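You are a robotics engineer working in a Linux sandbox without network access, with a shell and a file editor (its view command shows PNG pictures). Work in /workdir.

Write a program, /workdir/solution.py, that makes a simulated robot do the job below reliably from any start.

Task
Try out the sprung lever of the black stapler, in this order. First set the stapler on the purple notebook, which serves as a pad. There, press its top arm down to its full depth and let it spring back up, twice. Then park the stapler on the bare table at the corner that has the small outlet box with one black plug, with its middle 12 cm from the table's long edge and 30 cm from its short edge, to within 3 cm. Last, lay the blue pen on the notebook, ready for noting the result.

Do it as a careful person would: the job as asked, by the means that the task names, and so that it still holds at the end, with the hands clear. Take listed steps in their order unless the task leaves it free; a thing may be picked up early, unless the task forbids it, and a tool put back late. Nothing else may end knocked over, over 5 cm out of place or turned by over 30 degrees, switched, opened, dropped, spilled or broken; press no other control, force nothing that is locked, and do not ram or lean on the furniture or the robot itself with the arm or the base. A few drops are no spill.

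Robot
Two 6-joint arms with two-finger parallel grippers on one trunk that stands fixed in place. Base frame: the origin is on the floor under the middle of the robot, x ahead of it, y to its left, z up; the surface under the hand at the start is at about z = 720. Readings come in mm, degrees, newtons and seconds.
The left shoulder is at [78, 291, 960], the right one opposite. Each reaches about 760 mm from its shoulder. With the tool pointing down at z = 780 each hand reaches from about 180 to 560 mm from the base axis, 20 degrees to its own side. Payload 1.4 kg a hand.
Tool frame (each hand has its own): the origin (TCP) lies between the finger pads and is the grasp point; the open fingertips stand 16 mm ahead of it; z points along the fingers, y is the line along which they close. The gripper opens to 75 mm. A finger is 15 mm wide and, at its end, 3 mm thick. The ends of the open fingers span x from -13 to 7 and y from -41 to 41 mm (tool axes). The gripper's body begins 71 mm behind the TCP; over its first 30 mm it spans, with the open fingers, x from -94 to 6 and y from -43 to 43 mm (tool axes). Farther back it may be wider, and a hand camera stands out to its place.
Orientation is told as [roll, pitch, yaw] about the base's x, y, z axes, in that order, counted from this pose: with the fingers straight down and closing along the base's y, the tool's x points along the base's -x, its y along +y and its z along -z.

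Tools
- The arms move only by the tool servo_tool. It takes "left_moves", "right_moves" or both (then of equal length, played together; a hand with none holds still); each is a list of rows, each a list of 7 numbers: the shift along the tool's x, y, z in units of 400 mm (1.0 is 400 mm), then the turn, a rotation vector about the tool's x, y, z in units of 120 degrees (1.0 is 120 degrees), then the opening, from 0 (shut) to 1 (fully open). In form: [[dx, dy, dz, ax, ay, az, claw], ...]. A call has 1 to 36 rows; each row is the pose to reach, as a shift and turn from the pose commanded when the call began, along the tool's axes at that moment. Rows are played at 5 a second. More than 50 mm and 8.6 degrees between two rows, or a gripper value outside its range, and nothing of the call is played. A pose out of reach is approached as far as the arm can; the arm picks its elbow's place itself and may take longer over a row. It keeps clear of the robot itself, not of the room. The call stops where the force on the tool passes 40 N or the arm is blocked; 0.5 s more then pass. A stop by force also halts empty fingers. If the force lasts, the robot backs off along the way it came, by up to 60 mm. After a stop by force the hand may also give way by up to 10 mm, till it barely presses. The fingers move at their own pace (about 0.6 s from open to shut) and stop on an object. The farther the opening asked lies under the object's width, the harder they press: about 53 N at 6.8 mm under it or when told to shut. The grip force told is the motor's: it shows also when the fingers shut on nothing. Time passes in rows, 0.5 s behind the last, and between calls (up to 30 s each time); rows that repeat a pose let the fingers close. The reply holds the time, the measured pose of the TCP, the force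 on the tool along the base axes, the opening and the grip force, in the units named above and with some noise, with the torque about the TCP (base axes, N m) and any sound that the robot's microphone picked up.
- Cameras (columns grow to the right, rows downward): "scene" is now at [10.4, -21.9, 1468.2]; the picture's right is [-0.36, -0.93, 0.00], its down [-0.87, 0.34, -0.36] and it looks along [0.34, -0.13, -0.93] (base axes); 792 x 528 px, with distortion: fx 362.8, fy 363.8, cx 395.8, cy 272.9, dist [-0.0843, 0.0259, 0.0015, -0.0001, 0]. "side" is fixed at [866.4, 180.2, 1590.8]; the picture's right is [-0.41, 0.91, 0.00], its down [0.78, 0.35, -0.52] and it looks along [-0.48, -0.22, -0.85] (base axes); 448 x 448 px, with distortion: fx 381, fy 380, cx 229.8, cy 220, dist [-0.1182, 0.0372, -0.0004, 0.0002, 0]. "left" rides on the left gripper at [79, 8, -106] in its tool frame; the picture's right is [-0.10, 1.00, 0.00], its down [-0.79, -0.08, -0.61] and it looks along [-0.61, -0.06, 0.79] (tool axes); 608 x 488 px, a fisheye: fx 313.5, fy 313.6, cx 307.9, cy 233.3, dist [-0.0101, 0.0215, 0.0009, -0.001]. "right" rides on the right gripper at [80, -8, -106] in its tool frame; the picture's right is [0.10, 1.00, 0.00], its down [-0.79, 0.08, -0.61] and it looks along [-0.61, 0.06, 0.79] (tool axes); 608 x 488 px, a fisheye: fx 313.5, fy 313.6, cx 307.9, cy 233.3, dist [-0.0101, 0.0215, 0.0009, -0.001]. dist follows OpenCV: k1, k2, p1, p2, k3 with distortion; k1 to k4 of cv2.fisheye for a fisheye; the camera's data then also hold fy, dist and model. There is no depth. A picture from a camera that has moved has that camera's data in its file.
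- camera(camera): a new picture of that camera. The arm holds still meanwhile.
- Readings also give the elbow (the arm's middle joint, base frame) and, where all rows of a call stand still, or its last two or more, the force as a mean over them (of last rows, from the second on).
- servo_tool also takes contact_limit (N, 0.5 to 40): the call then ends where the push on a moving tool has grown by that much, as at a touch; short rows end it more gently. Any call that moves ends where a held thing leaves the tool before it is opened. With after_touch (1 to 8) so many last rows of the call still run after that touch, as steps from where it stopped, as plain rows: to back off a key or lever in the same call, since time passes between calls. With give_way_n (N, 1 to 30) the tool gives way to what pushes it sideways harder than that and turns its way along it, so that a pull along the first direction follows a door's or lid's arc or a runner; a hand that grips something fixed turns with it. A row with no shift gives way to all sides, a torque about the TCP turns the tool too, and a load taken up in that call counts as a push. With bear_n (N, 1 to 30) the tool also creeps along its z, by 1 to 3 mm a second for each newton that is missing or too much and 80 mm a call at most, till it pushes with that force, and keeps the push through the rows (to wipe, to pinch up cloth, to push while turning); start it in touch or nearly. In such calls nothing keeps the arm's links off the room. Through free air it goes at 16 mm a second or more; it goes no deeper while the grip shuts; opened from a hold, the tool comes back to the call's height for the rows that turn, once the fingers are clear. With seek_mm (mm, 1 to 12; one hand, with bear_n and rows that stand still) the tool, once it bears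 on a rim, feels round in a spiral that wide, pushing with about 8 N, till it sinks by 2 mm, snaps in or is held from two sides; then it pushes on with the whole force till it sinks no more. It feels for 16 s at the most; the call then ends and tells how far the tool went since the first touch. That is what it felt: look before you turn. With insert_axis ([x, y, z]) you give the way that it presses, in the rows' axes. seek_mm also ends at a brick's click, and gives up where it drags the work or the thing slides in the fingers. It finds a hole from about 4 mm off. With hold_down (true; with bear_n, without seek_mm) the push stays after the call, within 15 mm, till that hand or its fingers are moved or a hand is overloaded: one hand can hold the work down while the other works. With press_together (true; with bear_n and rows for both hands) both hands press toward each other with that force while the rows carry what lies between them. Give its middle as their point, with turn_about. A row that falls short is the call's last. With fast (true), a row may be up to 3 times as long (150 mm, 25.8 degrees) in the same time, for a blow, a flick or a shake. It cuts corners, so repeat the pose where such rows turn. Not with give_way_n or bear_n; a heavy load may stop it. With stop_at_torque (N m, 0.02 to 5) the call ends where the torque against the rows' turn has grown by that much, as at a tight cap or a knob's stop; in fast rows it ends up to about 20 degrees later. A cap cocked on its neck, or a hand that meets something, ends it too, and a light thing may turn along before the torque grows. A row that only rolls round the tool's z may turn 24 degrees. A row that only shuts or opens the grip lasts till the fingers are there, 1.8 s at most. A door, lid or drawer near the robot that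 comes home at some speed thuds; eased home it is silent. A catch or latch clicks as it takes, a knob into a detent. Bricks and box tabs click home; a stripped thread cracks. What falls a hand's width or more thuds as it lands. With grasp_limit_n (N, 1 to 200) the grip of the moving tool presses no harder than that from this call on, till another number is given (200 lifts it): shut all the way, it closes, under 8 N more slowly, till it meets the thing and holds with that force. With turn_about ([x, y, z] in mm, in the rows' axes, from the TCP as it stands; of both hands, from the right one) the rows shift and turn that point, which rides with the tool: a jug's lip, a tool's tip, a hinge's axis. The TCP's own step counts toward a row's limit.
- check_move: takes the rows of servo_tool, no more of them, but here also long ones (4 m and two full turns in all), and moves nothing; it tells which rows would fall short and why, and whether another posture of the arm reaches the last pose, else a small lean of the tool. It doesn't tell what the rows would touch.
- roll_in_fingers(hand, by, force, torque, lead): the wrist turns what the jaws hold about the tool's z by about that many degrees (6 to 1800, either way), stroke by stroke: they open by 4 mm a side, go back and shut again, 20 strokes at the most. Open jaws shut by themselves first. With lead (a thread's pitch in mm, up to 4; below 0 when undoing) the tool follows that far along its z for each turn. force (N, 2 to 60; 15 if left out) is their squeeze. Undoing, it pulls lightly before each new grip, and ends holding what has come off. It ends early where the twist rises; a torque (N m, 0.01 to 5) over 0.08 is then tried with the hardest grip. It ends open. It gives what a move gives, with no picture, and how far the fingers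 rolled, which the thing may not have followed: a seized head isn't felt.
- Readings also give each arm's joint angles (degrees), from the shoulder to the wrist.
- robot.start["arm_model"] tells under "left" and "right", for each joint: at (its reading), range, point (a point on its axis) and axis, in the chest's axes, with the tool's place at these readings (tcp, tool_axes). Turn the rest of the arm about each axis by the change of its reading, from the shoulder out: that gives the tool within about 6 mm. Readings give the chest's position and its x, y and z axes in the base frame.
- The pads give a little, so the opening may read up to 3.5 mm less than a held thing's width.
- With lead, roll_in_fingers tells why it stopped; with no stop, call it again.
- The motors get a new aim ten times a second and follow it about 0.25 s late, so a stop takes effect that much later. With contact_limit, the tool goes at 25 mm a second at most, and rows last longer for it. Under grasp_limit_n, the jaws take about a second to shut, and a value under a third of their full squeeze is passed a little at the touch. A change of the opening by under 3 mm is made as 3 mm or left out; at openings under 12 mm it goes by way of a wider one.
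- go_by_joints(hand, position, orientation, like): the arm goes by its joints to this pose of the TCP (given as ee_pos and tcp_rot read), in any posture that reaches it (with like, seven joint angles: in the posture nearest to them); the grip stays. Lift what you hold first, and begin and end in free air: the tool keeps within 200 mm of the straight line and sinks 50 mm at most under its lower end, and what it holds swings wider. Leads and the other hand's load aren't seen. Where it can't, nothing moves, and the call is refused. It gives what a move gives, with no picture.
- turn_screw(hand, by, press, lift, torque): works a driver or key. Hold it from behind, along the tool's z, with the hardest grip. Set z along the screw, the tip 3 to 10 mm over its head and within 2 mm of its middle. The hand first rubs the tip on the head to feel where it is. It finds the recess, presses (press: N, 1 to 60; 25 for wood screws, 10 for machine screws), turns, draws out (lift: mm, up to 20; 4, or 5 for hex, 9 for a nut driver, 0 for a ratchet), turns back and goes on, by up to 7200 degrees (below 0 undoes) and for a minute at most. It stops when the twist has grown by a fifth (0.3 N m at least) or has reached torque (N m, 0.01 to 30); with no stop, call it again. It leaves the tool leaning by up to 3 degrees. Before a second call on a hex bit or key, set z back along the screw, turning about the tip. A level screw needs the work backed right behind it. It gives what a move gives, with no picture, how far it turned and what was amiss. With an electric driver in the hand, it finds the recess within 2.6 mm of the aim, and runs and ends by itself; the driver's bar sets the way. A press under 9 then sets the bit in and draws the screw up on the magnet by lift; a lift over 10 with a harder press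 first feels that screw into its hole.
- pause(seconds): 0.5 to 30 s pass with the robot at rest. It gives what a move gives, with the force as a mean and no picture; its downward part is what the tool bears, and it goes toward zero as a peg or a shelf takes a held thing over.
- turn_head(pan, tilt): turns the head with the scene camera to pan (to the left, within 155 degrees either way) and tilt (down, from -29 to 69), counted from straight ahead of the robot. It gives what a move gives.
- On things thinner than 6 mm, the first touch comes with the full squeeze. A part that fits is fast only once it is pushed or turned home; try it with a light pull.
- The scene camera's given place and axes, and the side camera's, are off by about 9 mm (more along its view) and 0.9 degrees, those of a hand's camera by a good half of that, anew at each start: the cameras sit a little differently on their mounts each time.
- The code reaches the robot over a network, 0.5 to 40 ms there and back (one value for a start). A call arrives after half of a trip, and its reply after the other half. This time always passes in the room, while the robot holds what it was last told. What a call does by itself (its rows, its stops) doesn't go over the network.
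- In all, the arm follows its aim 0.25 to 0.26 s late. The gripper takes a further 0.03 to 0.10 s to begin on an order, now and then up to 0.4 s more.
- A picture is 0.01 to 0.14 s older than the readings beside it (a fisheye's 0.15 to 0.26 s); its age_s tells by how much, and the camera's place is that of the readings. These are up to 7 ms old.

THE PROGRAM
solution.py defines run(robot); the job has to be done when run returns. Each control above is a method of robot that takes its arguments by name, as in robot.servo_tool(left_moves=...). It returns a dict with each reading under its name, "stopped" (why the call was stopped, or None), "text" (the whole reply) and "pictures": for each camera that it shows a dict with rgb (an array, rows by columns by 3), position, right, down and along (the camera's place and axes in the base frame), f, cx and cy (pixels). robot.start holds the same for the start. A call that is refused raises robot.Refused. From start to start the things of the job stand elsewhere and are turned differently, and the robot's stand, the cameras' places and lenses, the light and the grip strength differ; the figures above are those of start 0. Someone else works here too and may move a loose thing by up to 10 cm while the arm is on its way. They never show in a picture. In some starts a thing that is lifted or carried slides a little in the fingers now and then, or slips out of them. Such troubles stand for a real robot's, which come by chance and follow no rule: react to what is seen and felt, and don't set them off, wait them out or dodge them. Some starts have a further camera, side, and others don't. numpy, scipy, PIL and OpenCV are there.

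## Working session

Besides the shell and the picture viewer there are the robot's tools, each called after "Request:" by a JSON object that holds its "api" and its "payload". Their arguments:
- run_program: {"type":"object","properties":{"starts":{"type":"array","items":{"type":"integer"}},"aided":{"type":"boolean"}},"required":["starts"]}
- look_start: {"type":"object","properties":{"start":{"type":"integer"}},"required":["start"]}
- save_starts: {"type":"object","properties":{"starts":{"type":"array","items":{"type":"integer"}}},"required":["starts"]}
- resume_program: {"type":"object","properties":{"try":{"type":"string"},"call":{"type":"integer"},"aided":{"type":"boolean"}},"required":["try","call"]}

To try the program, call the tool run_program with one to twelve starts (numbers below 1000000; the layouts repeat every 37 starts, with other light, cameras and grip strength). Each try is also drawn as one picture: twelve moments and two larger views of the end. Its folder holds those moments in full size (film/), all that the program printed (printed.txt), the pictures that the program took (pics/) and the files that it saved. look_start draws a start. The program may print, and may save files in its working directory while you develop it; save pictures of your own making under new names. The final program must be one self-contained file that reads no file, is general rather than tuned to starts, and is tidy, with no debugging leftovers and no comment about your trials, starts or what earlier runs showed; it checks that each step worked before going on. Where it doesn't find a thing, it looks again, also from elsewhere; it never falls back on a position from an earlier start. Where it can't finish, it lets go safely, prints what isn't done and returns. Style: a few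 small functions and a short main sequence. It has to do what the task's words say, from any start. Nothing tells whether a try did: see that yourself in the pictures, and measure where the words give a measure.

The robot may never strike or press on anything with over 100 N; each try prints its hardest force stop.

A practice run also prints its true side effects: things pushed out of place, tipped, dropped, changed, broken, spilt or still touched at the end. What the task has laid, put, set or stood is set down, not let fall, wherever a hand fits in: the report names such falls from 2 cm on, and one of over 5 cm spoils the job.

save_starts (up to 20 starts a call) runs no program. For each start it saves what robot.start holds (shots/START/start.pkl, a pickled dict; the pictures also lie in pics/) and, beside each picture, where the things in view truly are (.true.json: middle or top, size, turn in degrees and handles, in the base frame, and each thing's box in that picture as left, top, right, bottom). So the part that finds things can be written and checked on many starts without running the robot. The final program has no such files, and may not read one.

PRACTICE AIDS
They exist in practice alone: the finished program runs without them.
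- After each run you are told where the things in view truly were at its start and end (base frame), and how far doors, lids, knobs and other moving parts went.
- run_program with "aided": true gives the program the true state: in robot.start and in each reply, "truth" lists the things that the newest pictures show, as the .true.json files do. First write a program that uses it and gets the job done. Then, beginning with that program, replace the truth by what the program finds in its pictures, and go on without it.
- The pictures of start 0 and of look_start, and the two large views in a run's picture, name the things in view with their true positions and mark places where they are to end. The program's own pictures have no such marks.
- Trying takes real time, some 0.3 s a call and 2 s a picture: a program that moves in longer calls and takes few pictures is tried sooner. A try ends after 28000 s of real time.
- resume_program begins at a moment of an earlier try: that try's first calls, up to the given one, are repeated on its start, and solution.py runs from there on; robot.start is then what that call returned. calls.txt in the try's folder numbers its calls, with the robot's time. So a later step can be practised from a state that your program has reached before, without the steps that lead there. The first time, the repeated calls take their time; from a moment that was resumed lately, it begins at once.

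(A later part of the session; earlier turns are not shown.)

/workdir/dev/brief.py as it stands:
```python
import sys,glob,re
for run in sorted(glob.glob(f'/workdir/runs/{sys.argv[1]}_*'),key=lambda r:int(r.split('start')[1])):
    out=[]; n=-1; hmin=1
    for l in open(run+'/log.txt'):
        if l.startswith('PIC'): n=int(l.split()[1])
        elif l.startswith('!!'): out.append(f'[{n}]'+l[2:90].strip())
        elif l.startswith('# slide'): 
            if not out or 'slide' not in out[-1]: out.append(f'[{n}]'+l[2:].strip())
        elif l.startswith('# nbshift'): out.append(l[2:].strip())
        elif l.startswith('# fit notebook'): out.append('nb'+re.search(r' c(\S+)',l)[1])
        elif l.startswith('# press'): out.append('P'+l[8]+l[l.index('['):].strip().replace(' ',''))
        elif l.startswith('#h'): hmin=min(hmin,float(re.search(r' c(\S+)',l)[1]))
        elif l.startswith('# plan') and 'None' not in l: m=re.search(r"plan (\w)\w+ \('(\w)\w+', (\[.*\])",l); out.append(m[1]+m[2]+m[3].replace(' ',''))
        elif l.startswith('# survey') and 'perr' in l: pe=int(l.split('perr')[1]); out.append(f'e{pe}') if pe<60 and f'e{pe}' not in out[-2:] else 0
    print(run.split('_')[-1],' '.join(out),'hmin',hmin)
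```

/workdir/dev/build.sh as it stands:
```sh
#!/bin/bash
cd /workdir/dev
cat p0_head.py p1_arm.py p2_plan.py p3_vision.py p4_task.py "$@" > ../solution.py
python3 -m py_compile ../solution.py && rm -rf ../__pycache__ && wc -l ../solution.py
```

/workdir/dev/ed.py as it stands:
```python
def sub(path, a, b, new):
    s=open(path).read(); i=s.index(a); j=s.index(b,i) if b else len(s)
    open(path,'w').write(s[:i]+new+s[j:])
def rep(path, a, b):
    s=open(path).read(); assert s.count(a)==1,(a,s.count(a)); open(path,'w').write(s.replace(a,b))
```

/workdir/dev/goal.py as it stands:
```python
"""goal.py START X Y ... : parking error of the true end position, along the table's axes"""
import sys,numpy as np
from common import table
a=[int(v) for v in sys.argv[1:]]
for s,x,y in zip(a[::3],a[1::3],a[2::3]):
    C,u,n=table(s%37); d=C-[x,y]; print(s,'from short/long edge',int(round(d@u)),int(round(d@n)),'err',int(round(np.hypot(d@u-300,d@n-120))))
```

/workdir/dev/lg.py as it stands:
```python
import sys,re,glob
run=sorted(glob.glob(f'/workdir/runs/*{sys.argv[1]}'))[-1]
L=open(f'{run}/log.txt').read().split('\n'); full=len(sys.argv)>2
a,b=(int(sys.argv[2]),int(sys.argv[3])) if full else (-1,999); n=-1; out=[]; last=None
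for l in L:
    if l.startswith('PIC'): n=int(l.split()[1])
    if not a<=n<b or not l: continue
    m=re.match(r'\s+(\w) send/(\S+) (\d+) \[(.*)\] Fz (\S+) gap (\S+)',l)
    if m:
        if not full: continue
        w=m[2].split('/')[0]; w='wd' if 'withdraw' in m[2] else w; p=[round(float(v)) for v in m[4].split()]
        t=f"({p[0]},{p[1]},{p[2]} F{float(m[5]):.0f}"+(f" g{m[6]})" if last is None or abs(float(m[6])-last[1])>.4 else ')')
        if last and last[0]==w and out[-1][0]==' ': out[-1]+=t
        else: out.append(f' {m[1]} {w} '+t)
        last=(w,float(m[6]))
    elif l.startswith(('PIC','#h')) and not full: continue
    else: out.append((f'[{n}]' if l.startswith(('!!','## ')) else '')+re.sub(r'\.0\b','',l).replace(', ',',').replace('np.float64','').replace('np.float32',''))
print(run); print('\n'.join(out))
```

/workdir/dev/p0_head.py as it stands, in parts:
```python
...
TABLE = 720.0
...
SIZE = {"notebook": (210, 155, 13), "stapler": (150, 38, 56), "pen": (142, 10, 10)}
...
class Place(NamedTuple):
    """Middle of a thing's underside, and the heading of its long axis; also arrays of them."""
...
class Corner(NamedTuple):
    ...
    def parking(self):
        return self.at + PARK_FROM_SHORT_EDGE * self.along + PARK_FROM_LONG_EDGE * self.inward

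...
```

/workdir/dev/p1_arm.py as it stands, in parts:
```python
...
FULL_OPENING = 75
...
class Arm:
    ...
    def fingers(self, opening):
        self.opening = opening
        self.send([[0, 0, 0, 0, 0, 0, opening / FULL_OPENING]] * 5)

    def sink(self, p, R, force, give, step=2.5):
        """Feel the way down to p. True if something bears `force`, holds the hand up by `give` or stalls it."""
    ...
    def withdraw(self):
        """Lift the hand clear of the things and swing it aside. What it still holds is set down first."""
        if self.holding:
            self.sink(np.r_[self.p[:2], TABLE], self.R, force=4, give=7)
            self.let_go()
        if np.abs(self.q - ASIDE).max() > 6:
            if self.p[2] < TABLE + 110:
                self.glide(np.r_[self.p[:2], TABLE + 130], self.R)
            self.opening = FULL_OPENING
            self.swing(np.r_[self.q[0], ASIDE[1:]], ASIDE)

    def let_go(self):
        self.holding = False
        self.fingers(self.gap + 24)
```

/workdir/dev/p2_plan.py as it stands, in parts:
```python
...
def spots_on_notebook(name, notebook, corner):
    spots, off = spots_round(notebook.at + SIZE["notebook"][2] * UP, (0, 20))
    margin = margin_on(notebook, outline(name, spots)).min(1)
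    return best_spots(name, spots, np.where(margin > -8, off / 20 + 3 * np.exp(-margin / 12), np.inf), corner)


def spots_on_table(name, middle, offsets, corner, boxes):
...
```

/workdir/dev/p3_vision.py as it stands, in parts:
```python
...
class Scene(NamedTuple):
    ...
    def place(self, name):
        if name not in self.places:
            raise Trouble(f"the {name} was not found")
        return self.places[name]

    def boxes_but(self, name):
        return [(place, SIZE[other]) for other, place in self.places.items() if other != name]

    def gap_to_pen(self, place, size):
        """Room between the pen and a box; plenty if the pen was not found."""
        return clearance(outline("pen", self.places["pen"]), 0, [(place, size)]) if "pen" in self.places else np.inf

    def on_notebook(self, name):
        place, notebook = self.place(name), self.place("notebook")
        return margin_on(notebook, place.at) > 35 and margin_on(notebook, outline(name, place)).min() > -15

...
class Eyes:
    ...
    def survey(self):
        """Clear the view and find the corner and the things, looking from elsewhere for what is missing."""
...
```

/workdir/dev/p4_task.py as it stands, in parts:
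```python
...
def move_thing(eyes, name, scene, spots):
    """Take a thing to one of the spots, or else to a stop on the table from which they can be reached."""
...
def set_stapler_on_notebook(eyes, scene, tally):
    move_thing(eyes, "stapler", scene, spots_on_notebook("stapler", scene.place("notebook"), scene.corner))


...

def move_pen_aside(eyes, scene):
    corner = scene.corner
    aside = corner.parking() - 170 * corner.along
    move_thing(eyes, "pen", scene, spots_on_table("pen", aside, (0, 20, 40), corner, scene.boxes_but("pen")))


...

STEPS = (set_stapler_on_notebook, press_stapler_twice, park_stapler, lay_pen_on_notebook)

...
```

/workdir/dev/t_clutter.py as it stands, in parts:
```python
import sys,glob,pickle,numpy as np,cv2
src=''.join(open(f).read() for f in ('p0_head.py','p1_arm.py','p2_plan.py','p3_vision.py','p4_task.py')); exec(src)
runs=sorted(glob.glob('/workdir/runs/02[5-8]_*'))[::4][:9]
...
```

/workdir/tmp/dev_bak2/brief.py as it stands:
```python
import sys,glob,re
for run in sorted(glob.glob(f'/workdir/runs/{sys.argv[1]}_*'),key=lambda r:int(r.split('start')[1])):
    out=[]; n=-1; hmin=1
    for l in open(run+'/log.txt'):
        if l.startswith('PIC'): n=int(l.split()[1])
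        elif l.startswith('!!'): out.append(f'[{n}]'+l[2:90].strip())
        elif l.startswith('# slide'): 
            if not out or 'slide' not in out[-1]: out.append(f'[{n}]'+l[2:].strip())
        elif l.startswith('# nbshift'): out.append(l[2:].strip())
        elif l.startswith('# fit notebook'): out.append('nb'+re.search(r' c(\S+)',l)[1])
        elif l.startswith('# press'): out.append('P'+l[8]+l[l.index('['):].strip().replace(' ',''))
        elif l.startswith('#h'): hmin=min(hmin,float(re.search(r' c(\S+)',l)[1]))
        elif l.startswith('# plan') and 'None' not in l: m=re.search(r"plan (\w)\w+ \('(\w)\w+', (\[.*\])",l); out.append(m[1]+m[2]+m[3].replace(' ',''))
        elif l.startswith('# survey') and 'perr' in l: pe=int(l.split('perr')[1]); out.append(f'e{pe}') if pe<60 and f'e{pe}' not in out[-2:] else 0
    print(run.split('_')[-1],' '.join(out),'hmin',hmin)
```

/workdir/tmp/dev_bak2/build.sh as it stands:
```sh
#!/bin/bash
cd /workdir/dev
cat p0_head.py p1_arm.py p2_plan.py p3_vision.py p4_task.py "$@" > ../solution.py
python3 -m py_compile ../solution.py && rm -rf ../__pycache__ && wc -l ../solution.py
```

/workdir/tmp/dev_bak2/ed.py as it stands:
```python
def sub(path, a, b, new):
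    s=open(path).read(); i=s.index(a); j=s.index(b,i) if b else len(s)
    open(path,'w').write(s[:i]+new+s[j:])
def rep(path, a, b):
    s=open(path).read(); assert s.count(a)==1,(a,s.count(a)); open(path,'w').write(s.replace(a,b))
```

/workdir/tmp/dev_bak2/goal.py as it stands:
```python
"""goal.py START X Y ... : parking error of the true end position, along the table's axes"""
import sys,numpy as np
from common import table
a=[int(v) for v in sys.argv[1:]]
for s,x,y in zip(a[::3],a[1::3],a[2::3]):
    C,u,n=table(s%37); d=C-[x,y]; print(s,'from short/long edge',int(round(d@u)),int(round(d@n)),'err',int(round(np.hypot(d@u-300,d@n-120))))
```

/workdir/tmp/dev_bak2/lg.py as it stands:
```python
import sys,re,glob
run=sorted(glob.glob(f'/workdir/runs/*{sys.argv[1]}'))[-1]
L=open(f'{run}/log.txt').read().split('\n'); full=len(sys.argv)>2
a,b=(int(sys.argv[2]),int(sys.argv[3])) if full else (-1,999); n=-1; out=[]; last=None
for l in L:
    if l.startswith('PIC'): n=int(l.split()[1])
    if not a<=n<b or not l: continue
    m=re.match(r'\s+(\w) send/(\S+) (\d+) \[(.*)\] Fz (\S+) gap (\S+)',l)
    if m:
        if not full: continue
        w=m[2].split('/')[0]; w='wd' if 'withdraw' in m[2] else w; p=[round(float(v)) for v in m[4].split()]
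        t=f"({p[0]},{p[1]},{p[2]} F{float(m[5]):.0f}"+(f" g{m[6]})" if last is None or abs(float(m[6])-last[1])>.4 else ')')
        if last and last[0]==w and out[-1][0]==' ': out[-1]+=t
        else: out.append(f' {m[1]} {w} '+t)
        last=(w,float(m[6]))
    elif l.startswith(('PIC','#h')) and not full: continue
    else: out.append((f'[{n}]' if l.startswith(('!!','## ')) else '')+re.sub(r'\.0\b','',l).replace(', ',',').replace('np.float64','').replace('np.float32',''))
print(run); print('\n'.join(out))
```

```bash
cd /workdir/dev && python3 brief.py 029 | cut -c1-1300; python3 lg.py 029_start111 8 19 | cut -c1-360 | grep -v "^#h"; python3 goal.py 111 570 39 112 550 0 117 324 342 118 517 -42
```

```text
start111 sr[0,45,0,-18,0] [9]inject slide [np.int64(2), np.int64(3)] [14]move_thing the stapler slid in the fingers and was set down to be gripped anew sr[0,31,0,-5,0] [19]send the right arm was stopped: stopped in row 1 (right hand): the force on the tool pa sr[0,25,0,-18,0] nb0.45 Pr[0,18,0,0,0] [43]inject pen on spot pl[180,41,0,36,5] [47]inject park on pen sr[0,36,0,-5,0] e14 [74]gap inf sr[0,41,0,-18,0] nb0.50 pl[180,41,0,18,5] sl[180,36,0,8,0] e12 [115]gap 92.22279251913321 pl[168,41,0,18,5] nb0.65 e12 hmin 0.52
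start112 sr[180,25,0,-5,0] nb0.33 Pr[0,10,0,0,0] [27]inject pen on spot pl[-12,41,0,-18,5] [31]inject park on pen sr[10,31,0,8,0] e10 [58]gap inf sr[0,31,0,-5,0] [63]inject slide [np.int64(2)] [67]move_thing the stapler slid in the fingers and was set down to be gripped anew e43 sr[0,36,0,-5,0] e9 [97]gap inf sr[0,31,0,-5,0] nb0.38 pl[0,41,0,-18,5] sl[180,36,0,8,0] [126]slide [  0.7   1.8 -33.2] [135]move_thing the stapler slid in the fingers and was set down to be gripped anew sl[180,36,0,8,0] [137]first_look the hand does not see the stapler where it was sr[0,31,0,-5,0] e3 [151]gap 53.42231330365711 pl[-12,45,0,0,5] nb0.58 e3 hmin 0.46
start117 e45 sl[180,18,0,-5,0] [5]first_look the hand does not see the stapler where it was sl[180,10,0,-5,0] [10]inject slide [np.int64(2), np.int64(3)] [15]move_thing the stapler slid in the fingers and was set down to be gripped anew sr[180,31,0,-5,0] [27]slide [ 0.3  0.9 -5.6] nb0.39 Pl[0,18,0,0,0] [36]inject pen on spot pl[0,10,0,0,1] [40]inject park on pen sl[0,18,0,8,0] e11 [68]gap inf sl[180,18,0,-5,0] nb0.40 pl[-12,10,0,0,1] sl[0,10,0,8,0] e15 [111]gap 68.61889162772194 pl[0,18,0,0,2] nb0.58 e15 hmin 0.46
start118 e52 sr[0,31,0,-5,0] [9]inject slide [np.int64(2), np.int64(3)] [14]move_thing the stapler slid in the fingers and was set down to be gripped anew sr[0,18,0,-5,0] nb0.50 Pr[0,10,0,0,0] [39]inject pen on spot pl[192,36,0,18,4] [43]inject park on pen sr[0,25,0,8,0] e20 pl[180,36,0,36,4] [67]pick_up the fingers did not close on the pen e36 pl[192,36,0,36,4] [73]next_look the pen has moved e41 pl[168,36,0,36,4] [79]first_look the hand does not see the pen where it was e42 pl[168,36,0,36,4] [82]first_look the hand does not see the pen where it was e42 pl[192,36,0,36,4] [87]next_look the pen has moved e42 pl[204,31,0,52,4] e44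 sr[180,25,0,8,0] e8 [103]gap 80.86591165238755 pl[180,45,0,18,5] nb0.72 e8 hmin 0.49
/workdir/runs/029_start111
PIC 8 right next_look g
# fit stapler (640,2,721 y42)->(638,-5,721 y42) s18205 c0.72 [-2.  -2.1  1.1]
 r fingers (627,-10,753 F1 g33.8)
PIC 9 right check g
[9]!! inject slide [np.int64(2),np.int64(3)]
 r move (615,-15,762 F-4)(626,-11,785 F-5)
PIC 10 right check g
 r carry (601,-23,786 F-6)
PIC 11 right check g
 r carry (575,-38,785 F-5)
PIC 12 right check g
 r carry (548,-51,785 F-4)
PIC 13 right check g
 r move (547,-52,766 F-0)
PIC 14 right check g
 r sink (547,-52,766 F-2)(547,-52,763 F-1)(547,-52,761 F0)(547,-52,759 F-0)(547,-52,758 F-1)(547,-52,756 F0)(548,-52,754 F0)(550,-51,754 F0)(551,-51,753 F0)(551,-50,753 F0)(551,-50,753 F1)
 r fingers (557,-48,757 F2 g57.7)
[14]!! move_thing the stapler slid in the fingers and was set down to be gripped anew
 r wd (559,-46,855 F-2)(289,-532,1006 F2 g74.7)
PIC 15 scene all_views survey
# survey notebook(322,-162,720 y34)[0.92] stapler(566,-45,720 y48)[0.71,0.3] pen(715,160,720 y176)[0.62,0.27] park [584.7  36.7] bias [0. 0.] [6.2 3.5] perr 84
[15]## STEP set_stapler_on_notebook presses 0
# plan stapler ('right',[0,31,0,-5,0],'(322,-162,733 y60)',43)
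 r swing (539,-71,888 F-0)
 r move (534,-90,819 F-0)
PIC 16 right first_look g
# fit stapler (572,-41,720 y48)->(570,-43,720 y47) s7650 c0.87 [-3.1  0.6 -4.2]
# fit stapler (572,-41,720 y-132)->(569,-47,720 y-132) s7214 c0.82 [-6.1  1.2 -4.5]
 r move (568,-45,810 F-0)(566,-48,804 F1)(567,-47,808 F-1)
PIC 17 right next_look g
# fit stapler (570,-43,719 y47)->(566,-40,719 y47) s13401 c0.71 [-3.1  0.5 -0.7]
 r move (562,-43,805 F-2)
PIC 18 right next_look g
# fit stapler (566,-40,719 y47)->(565,-40,719 y47) s13444 c0.72 [-2.7  1.3 -0.2]
 r move (561,-42,808 F-1 g58.9)
 r sink (560,-42,800 F0)(561,-42,795 F2)(562,-42,790 F1)(562,-42,784 F2)(561,-42,776 F2)(561,-42,770 F1)(561,-42,762 F1)(562,-42,756 F2)(562,-42,750 F1)
111 from short/long edge 310 105 err 18
112 from short/long edge 301 119 err 1
117 from short/long edge 298 104 err 16
118 from short/long edge 304 125 err 6
```

```bash
cd /workdir/dev && python3 lg.py 029_start118 36 80 | cut -c1-330 | grep -v "^#h" | head -90
```

```text
/workdir/runs/029_start118
PIC 36 right next_look g
# fit stapler (310,-306,733 y59)->(308,-304,733 y59) s12639 c0.87 [-1.3  2.  -1.7]
 r move (328,-268,816 F-0 g0.0)(331,-268,821 F-2)(330,-268,819 F2)
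 r sink (327,-268,814 F1)(328,-268,812 F2)(328,-268,809 F2)(328,-267,807 F3)(328,-267,805 F3)(329,-267,802 F4)(329,-267,800 F5)(330,-266,797 F6)(330,-266,795 F5)(330,-266,793 F7)(330,-266,792 F10)(330,-266,792 F12)(330,-266,791 F14)(330,-266,791 F17)(330,-266,790 F20)
 r press_once (328,-269,821 F-2)
 r move (331,-269,824 F-0)(308,-304,818 F-0 g74.6)
PIC 37 right next_look g
# fit stapler (308,-304,732 y59)->(308,-306,732 y58) s12781 c0.86 [-1.5  2.5 -1.5]
 r move (331,-268,817 F1 g0.0)(329,-272,819 F-1)(328,-270,818 F-2)(330,-270,820 F-0)
 r sink (329,-270,815 F2)(330,-270,812 F2)(330,-270,809 F2)(330,-270,808 F2)(330,-270,806 F3)(331,-269,802 F3)(331,-269,800 F4)(332,-268,798 F5)(332,-268,795 F5)(332,-268,793 F6)(332,-267,792 F8)(332,-268,792 F11)(332,-268,792 F14)(332,-268,791 F17)(332,-268,791 F19)
 r press_once (330,-271,821 F-2)
 r move (330,-270,822 F-1)(308,-307,820 F-0 g74.6)
PIC 38 right next_look g
# fit stapler (308,-306,731 y58)->(308,-307,731 y58) s12448 c0.87 [-1.7  2.5 -1. ]
 r wd (308,-307,850 F-1)(288,-530,996 F2)
PIC 39 scene all_views survey
# survey notebook(304,-314,720 y40)[0.71] stapler(303,-313,733 y62)[0.82,0.28] pen(623,92,720 y116)[0.54,0.22] park [514.1 -35.1] bias [0. 0.] [0. 0.] perr 349
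[39]## STEP park_stapler presses 2
[39]!! inject pen on spot
# plan pen ('left',[192,36,0,18,4],'(514,-35,720 y120)',32)
 l swing (597,151,882 F-0)
 l move (579,156,807 F0)
PIC 40 left first_look g
# fit pen (623,92,720 y116)->(637,70,720 y114) s760 c0.87 [-1.6 -1.1 -5.4]
# fit pen (623,92,720 y-64)->(563,71,720 y-67) s-38 c0.00 [ 0.5 -1.3  0. ]
 l move (628,88,761 F1)(626,92,753 F-2)(627,90,759 F-1)
PIC 41 left next_look g
# fit pen (637,70,715 y114)->(635,75,715 y113) s2240 c0.88 [-0.8 -0.9  1.1]
 l move (626,96,762 F-1 g47.1)(626,95,761 F1)
 l sink (626,95,758 F1)(624,95,752 F1)(624,95,752 F2)(624,95,750 F2)(625,95,748 F1)(623,96,744 F1)(623,96,743 F2)(623,96,740 F3)(623,96,740 F3)(623,96,739 F4)(623,96,739 F5)(623,96,739 F5)(623,96,739 F6)
PIC 42 left next_look g
# fit pen (635,75,717 y113)->(634,75,717 y114) s1772 c0.81 [-0.9 -1.1 -2.6]
 l fingers (629,97,739 F4 g19.8)
 l sink (629,97,739 F5)(629,97,738 F6)(629,97,738 F8)
 l fingers (633,95,738 F5 g8.6)
 l move (625,98,748 F-2)(632,95,768 F-2)
 l carry (614,72,775 F-2)(594,56,769 F-1)(575,35,771 F-2)(554,13,770 F-2)(536,-5,771 F-2)(517,-26,771 F-2)
 l move (516,-25,770 F-1)(514,-27,754 F3)(519,-26,754 F0)
 l sink (518,-26,753 F1)(518,-26,751 F2)(520,-27,751 F2)(520,-27,749 F2)(519,-27,746 F1)(519,-26,744 F2)(519,-26,742 F2)(518,-26,741 F2)(519,-27,740 F2)(520,-27,740 F2)(519,-28,740 F3)
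 l fingers (514,-31,741 F2 g32.5)
 l wd (517,-30,842 F-3)(280,527,1005 F0 g74.9)
PIC 43 scene all_views survey
# survey notebook(304,-314,720 y40)[0.71] stapler(303,-313,733 y62)[0.82,0.28] pen(521,-29,720 y122)[0.58,0.22] park [514.1 -35.1] bias [0. 0.] [0. 0.] perr 350
[43]## STEP park_stapler presses 2
[43]!! inject park on pen
# plan stapler ('right',[0,25,0,8,0],'(514,-35,720 y44)',43)
 r swing (299,-359,867 F1)
 r move (278,-356,831 F0)
PIC 44 right first_look g
# fit stapler (303,-313,733 y62)->(312,-314,733 y58) s5312 c0.74 [ 0.4  2.  -2.1]
# fit stapler (303,-313,733 y-118)->(311,-318,733 y-120) s5064 c0.70 [-2.2  1.8 -1.6]
 r move (316,-304,820 F1)(315,-308,820 F-0)
PIC 45 right next_look g
# fit stapler (312,-314,732 y58)->(309,-309,732 y59) s14322 c0.75 [-1.4  2.   3.5]
 r move (316,-301,823 F-1 g59.5)(312,-302,818 F2)(314,-301,823 F-2)(314,-303,820 F1)
 r sink (311,-303,812 F2)(312,-302,806 F2)(312,-302,800 F1)(311,-302,791 F2)(311,-302,784 F2)(311,-302,777 F2)(311,-302,771 F2)(311,-301,764 F2)
PIC 46 right next_look g
# fit stapler (309,-309,735 y59)->(308,-308,735 y58) s21426 c0.58 [-0.   2.4  2.6]
 r fingers (310,-301,763 F-0 g33.0)
PIC 47 right check g
 r move (309,-300,794 F-5)
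PIC 48 right check g
 r carry (329,-277,791 F-2)
PIC 49 right check g
 r carry (347,-252,792 F-2)
PIC 50 right check g
 r carry (369,-227,794 F-2)
PIC 51 right check g
 r carry (384,-200,793 F-1)
PIC 52 right check g
 r carry (405,-178,793 F-1)
PIC 53 right check g
 r carry (426,-152,791 F-2)
PIC 54 right check g
 r carry (444,-129,794 F-1)
PIC 55 right check g
 r carry (463,-102,783 F1)
PIC 56 right check g
 r carry (482,-77,781 F-2)
PIC 57 right check g
 r carry (502,-52,783 F-2)
PIC 58 right check g
 r carry (522,-28,783 F-1)
PIC 59 right check g
 r move (521,-28,781 F-1)(523,-26,767 F-0)
PIC 60 right check g
 r sink (523,-25,766 F-0)(524,-25,765 F0)(526,-24,765 F2)(526,-24,765 F1)(527,-24,765 F2)
 r fingers (525,-25,761 F1 g57.2)
 r wd (527,-24,852 F-3)(286,-530,1004 F2 g74.9)
```

```bash
cd /workdir/dev && python3 lg.py 029_start111 19 22 | cut -c1-360 | grep -v "^#h"; python3 lg.py 029_start118 61 96 | cut -c1-260 | grep -v "^#h" | grep -v "^PIC"|grep -v "^ [lr] \(swing\|move\|wd\)"; python3 lg.py 029_start112 122 141 | cut -c1-260 | grep -v "^PIC"
```

```text
/workdir/runs/029_start111
PIC 19 right next_look g
# fit stapler (565,-40,720 y47)->(565,-41,720 y47) s22226 c0.71 [-2.3 -0.4 -1. ]
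[19]!! send the right arm was stopped: stopped in row 1 (right hand): the force on the tool passed its limit at 40 N (the readings are from after the stop); the commanded pose is now the measured one
 r fingers (562,-41,752 F1 g33.8)
 r wd (553,-46,833 F-4)(287,-528,999 F1 g75.0)
PIC 20 scene all_views survey
# survey notebook(321,-162,720 y34)[0.92] stapler(564,-52,720 y46)[0.72,0.3] pen(714,160,720 y176)[0.62,0.26] park [584.7  36.7] bias [0. 0.] [4.5 1.9] perr 91
[20]## STEP set_stapler_on_notebook presses 0
# plan stapler ('right',[0,25,0,-18,0],'(321,-162,733 y48)',43)
 r swing (529,-91,890 F-1)
 r move (517,-105,819 F-0)
PIC 21 right first_look g
# fit stapler (569,-50,720 y46)->(569,-52,720 y43) s6706 c0.87 [-3.2  0.7 -6. ]
# fit stapler (569,-50,720 y-134)->(566,-56,720 y-136) s6318 c0.84 [-5.9  2.  -5.5]
 r move (557,-62,808 F0)(556,-66,802 F-0)(556,-64,809 F-1)
/workdir/runs/029_start118
# survey notebook(305,-315,720 y40)[0.82] stapler(530,-47,720 y43)[0.74,0.3] pen(529,-25,720 y126)[0.33,0.26] park [514.1 -35.1] bias [0. 0.] [0. 0.] perr 20
[63]## STEP park_stapler presses 2
# plan pen ('left',[180,36,0,36,4],'(635,84,720 y144)',86)
# fit pen (529,-25,720 y126)->(539,-46,720 y120) s317 c0.60 [-2.5 -1.1  0.1]
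# fit pen (529,-25,720 y-54)->(454,-23,720 y-42) s184 c0.46 [-0.1 -0.2 18.3]
# fit pen (539,-46,717 y120)->(536,-47,717 y116) s811 c0.56 [-3.7 -1.4  3.2]
# fit pen (536,-47,718 y116)->(534,-47,718 y116) s798 c0.55 [-3.3 -1.8  2. ]
 l sink (517,-11,761 F2)(517,-11,757 F2)(517,-11,756 F3)(517,-12,756 F3)(518,-13,755 F4)(520,-14,754 F4)(520,-15,754 F4)(522,-15,753 F4)
# fit pen (534,-47,719 y116)->(517,-48,719 y109) s690 c0.38 [-3.4 -2.   8. ]
 l fingers (523,-16,753 F4 g20.0)
 l sink (524,-16,751 F4)(524,-17,750 F5)(524,-17,748 F4)(524,-17,744 F4)(523,-16,739 F4)(523,-16,739 F5)(523,-16,739 F6)(523,-16,739 F8)
 l fingers (526,-15,739 F7 g0.0)(518,-19,739 F8 g23.9)
[67]!! pick_up the fingers did not close on the pen
# survey notebook(304,-315,720 y40)[0.83] stapler(512,-71,720 y36)[0.75,0.28] pen(514,-47,720 y127)[0.34,0.26] park [514.1 -35.1] bias [  9.9 -21.8] [0. 0.] perr 36
[69]## STEP park_stapler presses 2
# plan pen ('left',[192,36,0,36,4],'(635,84,720 y156)',86)
# fit pen (524,-69,720 y127)->(527,-65,720 y124) s481 c0.64 [-1.8 -1.  -0.8]
# fit pen (524,-69,720 y-53)->(407,-16,720 y-11) s456 c0.47 [-2.8 -2.4 49.2]
# fit pen (527,-65,718 y124)->(526,-66,718 y121) s863 c0.55 [-2.5 -2.7  4.8]
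# fit pen (526,-66,720 y121)->(525,-63,720 y121) s847 c0.54 [-3.3 -2.1  4.1]
 l sink (503,-28,760 F1)(503,-28,758 F3)(502,-28,754 F0)(502,-28,753 F2)(502,-27,750 F2)(501,-27,747 F0)(502,-28,746 F3)(502,-28,742 F1)(502,-28,741 F2)(502,-28,741 F2)(502,-28,740 F4)(502,-28,740 F5)(502,-28,740 F7)
# fit pen (525,-63,721 y121)->(453,7,721 y111) s4221 c0.22 [-3.4  0.5 44.5]
[73]!! next_look the pen has moved
# survey notebook(304,-316,720 y40)[0.83] stapler(515,-76,720 y32)[0.75,0.28] pen(518,-52,720 y121)[0.37,0.14] park [514.1 -35.1] bias [ 12.1 -17.6] [0. 0.] perr 41
[78]## STEP park_stapler presses 2
# plan pen ('left',[168,36,0,36,4],'(635,84,720 y156)',86)
# fit pen (530,-70,720 y121)->(525,-70,720 y118) s471 c0.61 [-2.7 -1.1  2.2]
# fit pen (530,-70,720 y-59)->(446,27,720 y-22) s586 c0.45 [  1.9 -10.3  53.9]
[79]!! first_look the hand does not see the pen where it was
# survey notebook(304,-316,720 y40)[0.84] stapler(515,-77,720 y32)[0.76,0.28] pen(520,-51,720 y125)[0.35,0.25] park [514.1 -35.1] bias [ 12.1 -17.6] [0. 0.] perr 42
[81]## STEP park_stapler presses 2
# plan pen ('left',[168,36,0,36,4],'(635,84,720 y156)',86)
# fit pen (532,-69,720 y125)->(572,-42,720 y147) s275 c0.28 [ 2.6  4.5 21.7]
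# fit pen (532,-69,720 y-55)->(436,20,720 y-22) s577 c0.46 [ 1.7 -4.6 53.1]
[82]!! first_look the hand does not see the pen where it was
# survey notebook(304,-314,720 y40)[0.83] stapler(515,-77,720 y32)[0.75,0.28] pen(517,-53,720 y117)[0.35,0.25] park [514.1 -35.1] bias [ 12.1 -17.6] [0. 0.] perr 42
[84]## STEP park_stapler presses 2
# plan pen ('left',[192,36,0,36,4],'(635,84,720 y156)',86)
# fit pen (529,-71,720 y117)->(530,-70,720 y120) s440 c0.62 [-2.1 -1.  -0.3]
# fit pen (529,-71,720 y-63)->(431,-6,720 y-35) s232 c0.45 [ 1.3 -4.4 37.8]
# fit pen (530,-70,718 y120)->(524,-68,718 y120) s858 c0.56 [-3.1 -1.6  4.3]
 l sink (502,-34,760 F1)(503,-35,760 F1)(502,-34,756 F2)(503,-34,755 F2)(502,-34,750 F2)(502,-34,748 F2)(503,-34,747 F2)(502,-34,744 F1)(502,-34,742 F2)(503,-34,741 F1)(502,-34,740 F4)(502,-34,740 F4)(503,-34,740 F6)
# fit pen (524,-68,720 y120)->(456,-1,720 y109) s4506 c0.24 [ 0.8  6.5 58.6]
[87]!! next_look the pen has moved
# survey notebook(304,-316,720 y40)[0.84] stapler(516,-77,720 y32)[0.75,0.28] pen(520,-52,720 y125)[0.34,0.25] park [514.1 -35.1] bias [ 12.7 -17.2] [0. 0.] perr 42
[89]## STEP park_stapler presses 2
# plan pen ('left',[204,31,0,52,4],'(635,84,720 y156)',86)
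# fit pen (533,-69,720 y125)->(474,-86,720 y125) s378 c0.20 [ 6.8  3.1 31. ]
# fit pen (533,-69,720 y-55)->(579,-115,720 y-51) s150 c0.37 [-8.3 -6.8  5.8]
# fit pen (534,-75,720 y120)->(536,-71,720 y121) s486 c0.64 [-1.8 -0.9 -4.1]
# fit pen (534,-75,720 y-60)->(536,-90,720 y-61) s171 c0.32 [3.6 2.  1.7]
# fit pen (536,-71,715 y121)->(531,-68,715 y120) s948 c0.58 [-2.2 -0.9  4. ]
 l sink (501,-21,757 F0)(501,-22,757 F1)(501,-20,753 F1)(501,-20,751 F2)(501,-21,749 F2)(501,-21,746 F2)(502,-21,744 F2)(502,-20,741 F1)(502,-21,740 F3)(502,-21,740 F3)(502,-21,740 F4)(502,-21,740 F5)(502,-21,740 F6)
# fit pen (531,-68,718 y120)->(516,-58,718 y120) s950 c0.29 [-0.8 -0.5  9.5]
 l fingers (506,-20,740 F5 g20.0)
 l sink (506,-20,739 F7)(505,-20,739 F8)
 l fingers (506,-22,739 F7 g8.1)
 l carry (528,-8,835 F1)(534,19,821 F1)(552,39,825 F0)(566,58,770 F1)(584,75,772 F-0)(596,97,771 F0)
 l sink (597,97,751 F0)(597,96,750 F1)(598,96,750 F2)(597,96,747 F2)(596,96,744 F2)(596,96,742 F1)(596,96,741 F2)(597,96,741 F2)(597,95,740 F2)(598,96,740 F2)(599,95,739 F4)
 l fingers (596,89,740 F1 g32.0)
# survey notebook(305,-316,720 y40)[0.83] stapler(527,-77,720 y-156)[0.72,0.28] pen(640,81,720 y159)[0.51,0.22] park [514.1 -35.1] bias [0. 0.] [0. 0.] perr 44
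[93]## STEP park_stapler presses 2
# plan stapler ('right',[180,25,0,8,0],'(514,-35,720 y-144)',32)
# fit stapler (527,-77,720 y-156)->(534,-71,720 y-155) s7791 c0.91 [-5.9  4.8  4.2]
# fit stapler (527,-77,720 y24)->(539,-68,720 y25) s8247 c0.92 [-4.1  2.5  3. ]
# fit stapler (539,-68,725 y-155)->(533,-67,725 y-155) s13722 c0.80 [-6.   4.2  3.5]
 r sink (528,-68,808 F2)(526,-69,801 F2)(526,-69,794 F2)(526,-70,788 F2)(525,-70,780 F2)(526,-70,774 F2)(526,-70,767 F1)(524,-71,759 F2)(524,-71,754 F1)
/workdir/runs/029_start112
# fit stapler (282,-185,733 y71)->(274,-206,733 y71) s6197 c0.90 [ 2.8  2.8 11.6]
# fit stapler (282,-185,733 y-109)->(272,-216,733 y-110) s5812 c0.88 [-0.9  2.9  7.9]
 l move (277,-199,834 F0 g74.6)(277,-199,830 F2)
# fit stapler (274,-206,742 y71)->(272,-207,742 y71) s13839 c0.74 [1.9 2.6 5.5]
 l move (275,-198,825 F3 g58.6)
 l sink (275,-199,820 F2)(274,-198,812 F1)(275,-199,806 F2)(274,-198,797 F1)(275,-200,792 F1)(274,-198,784 F1)(274,-199,778 F1)(274,-199,772 F2)
# fit stapler (272,-207,742 y71)->(275,-203,742 y71) s19296 c0.66 [4.  1.3 7.5]
 l fingers (274,-199,771 F2 g34.2)
#h fit stapler (272,-207,742 y71)->(278,-205,742 y72) s14629 c0.58 [ 4.3 -0.4  7.2]
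 l move (271,-191,787 F-5)(276,-200,805 F-0 g34.9)
#h fit stapler (274,-209,775 y71)->(280,-203,775 y70) s16969 c0.66 [  1.9   2.4 -25.9]
# slide [  0.7   1.8 -33.2]
 l move (275,-198,831 F-4)
 l carry (299,-183,835 F-3)
#h fit stapler (298,-191,805 y73)->(303,-185,805 y72) s17191 c0.66 [  1.4   2.7 -25.4]
# slide [  0.9   2.2 -32.8]
 l carry (324,-166,833 F-3)
#h fit stapler (323,-174,803 y76)->(327,-168,803 y76) s17194 c0.66 [  1.4   2.5 -25.5]
# slide [  0.3   2.4 -32.8]
 l carry (347,-146,832 F-3)
#h fit stapler (347,-154,802 y82)->(351,-147,802 y82) s17352 c0.66 [  0.8   2.5 -25.6]
# slide [  0.1   2.7 -32.9]
 l carry (370,-128,830 F-3)
#h fit stapler (371,-136,800 y89)->(374,-130,800 y89) s17467 c0.65 [  0.6   2.3 -25.7]
# slide [ -0.8   1.9 -33.1]
 l carry (396,-110,832 F-4)
#h fit stapler (398,-118,802 y98)->(400,-111,802 y97) s16855 c0.63 [  0.3   2.8 -26.5]
# slide [ -0.7   1.9 -33.8]
 l carry (418,-92,832 F-3)
#h fit stapler (421,-99,802 y105)->(422,-92,802 y106) s16231 c0.62 [ -1.2   2.2 -26.6]
# slide [ -1.2   2.8 -34. ]
 l carry (444,-77,837 F-1)
#h fit stapler (449,-84,807 y114)->(449,-77,807 y114) s16225 c0.63 [ -1.2   2.4 -27.1]
# slide [ -0.9   2.1 -34.5]
 l carry (466,-58,818 F-3)
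#h fit stapler (471,-64,788 y121)->(470,-57,788 y121) s16665 c0.62 [ -1.3   1.9 -26. ]
# slide [ -1.8   2.2 -33.5]
 l move (469,-60,806 F-1)(468,-58,803 F-0)
#h fit stapler (473,-64,773 y121)->(472,-56,773 y121) s16624 c0.61 [ -1.1   2.  -25.7]
# slide [ -1.7   2.2 -33.1]
 l sink (468,-58,801 F-1)(468,-58,800 F-0)(468,-57,798 F-1)(469,-58,797 F-0)(469,-58,795 F-1)(468,-58,792 F-0)(468,-59,792 F0)(468,-59,790 F0)(468,-58,790 F1)(468,-59,790 F2)(469,-59,789 F2)
 l fingers (475,-64,793 F1 g58.9)
[135]!! move_thing the stapler slid in the fingers and was set down to be gripped anew
 l wd (477,-65,851 F-1)(286,529,1000 F2 g74.9)
# survey notebook(284,-188,720 y45)[0.83] stapler(475,-46,720 y123)[0.83,0.31] pen(675,116,720 y-0)[0.61,0.25] park [549.1  -0.9] bias [ -7.5 -20.7] [0. 0.] perr 87
[136]## STEP park_stapler presses 2
# plan stapler ('left',[180,36,0,8,0],'(549,-1,720 y132)',32)
 l swing (447,-24,889 F1)
 l move (432,-15,818 F1)
# fit stapler (467,-67,720 y123)->(440,-99,720 y117) s4467 c0.48 [-2.5  1.7  6.7]
# fit stapler (467,-67,720 y-57)->(430,-91,720 y-83) s4621 c0.57 [-0.4  0.5 12.5]
[137]!! first_look the hand does not see the stapler where it was
 l wd (433,-15,852 F-2)(289,529,1005 F2)
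# survey notebook(284,-190,720 y44)[0.81] stapler(411,-88,720 y96)[0.84,0.31] pen(675,116,720 y-0)[0.61,0.26] park [549.1  -0.9] bias [ -7.5 -20.7] [0. 0.] perr 163
[138]## STEP park_stapler presses 2
# plan stapler ('right',[0,31,0,-5,0],'(549,-1,720 y36)',43)
 r swing (430,-140,874 F1)
 r move (417,-150,820 F0)
# fit stapler (411,-88,720 y96)->(411,-84,720 y95) s5020 c0.68 [  0.7  -1.2 -14.8]
# fit stapler (411,-88,720 y-84)->(413,-93,720 y-85) s4813 c0.67 [ -3.   -2.3 -12.7]
 r move (411,-87,799 F2)(413,-89,799 F1)
# fit stapler (411,-84,711 y95)->(414,-93,711 y95) s13473 c0.59 [-0.1 -0.3 -0.3]
 r move (414,-99,799 F-2 g58.6)
 r sink (415,-98,795 F2)(413,-99,785 F1)(414,-99,780 F2)(414,-98,773 F2)(414,-99,765 F2)(414,-98,758 F1)(414,-98,752 F2)(414,-98,746 F1)
```

```bash
cd /workdir/dev && python3 - <<'EOF'
from ed import *
rep('p1_arm.py','''            self.sink(np.r_[self.p[:2], TABLE], self.R, force=4, give=7)
            self.let_go()
''','''            self.sink(np.r_[self.p[:2], TABLE], self.R, force=4, give=7)
        if self.gap > self.opening + 2:
            self.let_go()
''')
sub('p4_task.py','def move_pen_aside','STEPS = (','''def move_pen_aside(eyes, scene, tally):
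    """Get the pen clear of the parking spot, while the stapler waits on the notebook."""
    if not scene.on_notebook("stapler"):
        set_stapler_on_notebook(eyes, scene, tally)
        scene = eyes.survey()
    tally[move_pen_aside] += 1
    aside = scene.corner.parking() - 170 * scene.corner.along
    move_thing(eyes, "pen", scene, spots_on_table("pen", aside, (0, 20, 40), scene.corner, scene.boxes_but("pen")))


def park_stapler(eyes, scene, tally):
    """Take the stapler to its parking spot, unless the pen lies in the way."""
    corner, boxes = scene.corner, scene.boxes_but("stapler")
    if scene.gap_to_pen(Place(corner.parking(), 0.0), (0, 0, 0)) < (55 if tally["setbacks"] < 3 else 110):
        move_pen_aside(eyes, scene, tally)
    else:
        move_thing(eyes, "stapler", scene, spots_on_table("stapler", corner.parking(), (0, 7), corner, boxes))


def lay_pen_on_notebook(eyes, scene, tally):
    """Lay the pen down. If the stapler hems it in or may hide it, free it instead; the stapler is then parked anew."""
    hemmed_in = scene.gap_to_pen(scene.place("stapler"), SIZE["stapler"]) < (15 if tally["setbacks"] < 3 else 70)
    hidden = "pen" not in scene.places and not tally[move_pen_aside] and not tally[lay_pen_on_notebook]
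    if hemmed_in or hidden:
        move_pen_aside(eyes, scene, tally)
    else:
        move_thing(eyes, "pen", scene, spots_on_notebook("pen", scene.place("notebook"), scene.corner))


''')
EOF
grep -n "opening" p1_arm.py p4_task.py; grep -h -B3 -A3 "force on the tool" ../runs/02*/log.txt | cut -c1-200 | head -60
```

```text
p1_arm.py:34:        self.lead, self.opening, self.holding = np.zeros(6), FULL_OPENING, False
p1_arm.py:91:            rows = np.c_[shifts, turns, np.full(len(shifts), self.opening / FULL_OPENING)].tolist()
p1_arm.py:131:    def fingers(self, opening):
p1_arm.py:132:        self.opening = opening
p1_arm.py:133:        self.send([[0, 0, 0, 0, 0, 0, opening / FULL_OPENING]] * 5)
p1_arm.py:164:        if self.gap > self.opening + 2:
p1_arm.py:169:            self.opening = FULL_OPENING
p4_task.py:46:    arm.opening = float(opening_for(name, grip))
p4_task.py:159:    arm.opening = 0
p4_task.py:190:        arm.opening = FULL_OPENING
  r send/sink/shut_on_stapler/pick_up/transfer 3 [561.6 -42.5 749.7] Fz 1.4 gap 58.9
PIC 19 right next_look g
# fit stapler (565,-40,720 y47)->(565,-41,720 y47) s22226 c0.71 [-2.3 -0.4 -1. ]
!! send the right arm was stopped: stopped in row 1 (right hand): the force on the tool passed its limit at 40 N (the readings are from after the stop); the commanded pose is now the measured one
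  r send/fingers/shut_on_stapler/pick_up/transfer 5 [561.9 -40.6 752.3] Fz 0.8 gap 33.8
  r send/withdraw/survey/run/<module> 8 [553.3 -45.7 833.2] Fz -4.5 gap 33.8
  r send/swing/withdraw/survey/run 21 [ 286.9 -528.2  999.3] Fz 1.0 gap 75.0
```

```bash
cd /workdir/dev && python3 - <<'EOF'
from ed import *
rep('p1_arm.py','self.fingers(self.gap + 24)','self.fingers(min(self.gap + 24, FULL_OPENING))')
EOF
./build.sh debug.py
```

```text
1188 ../solution.py
```

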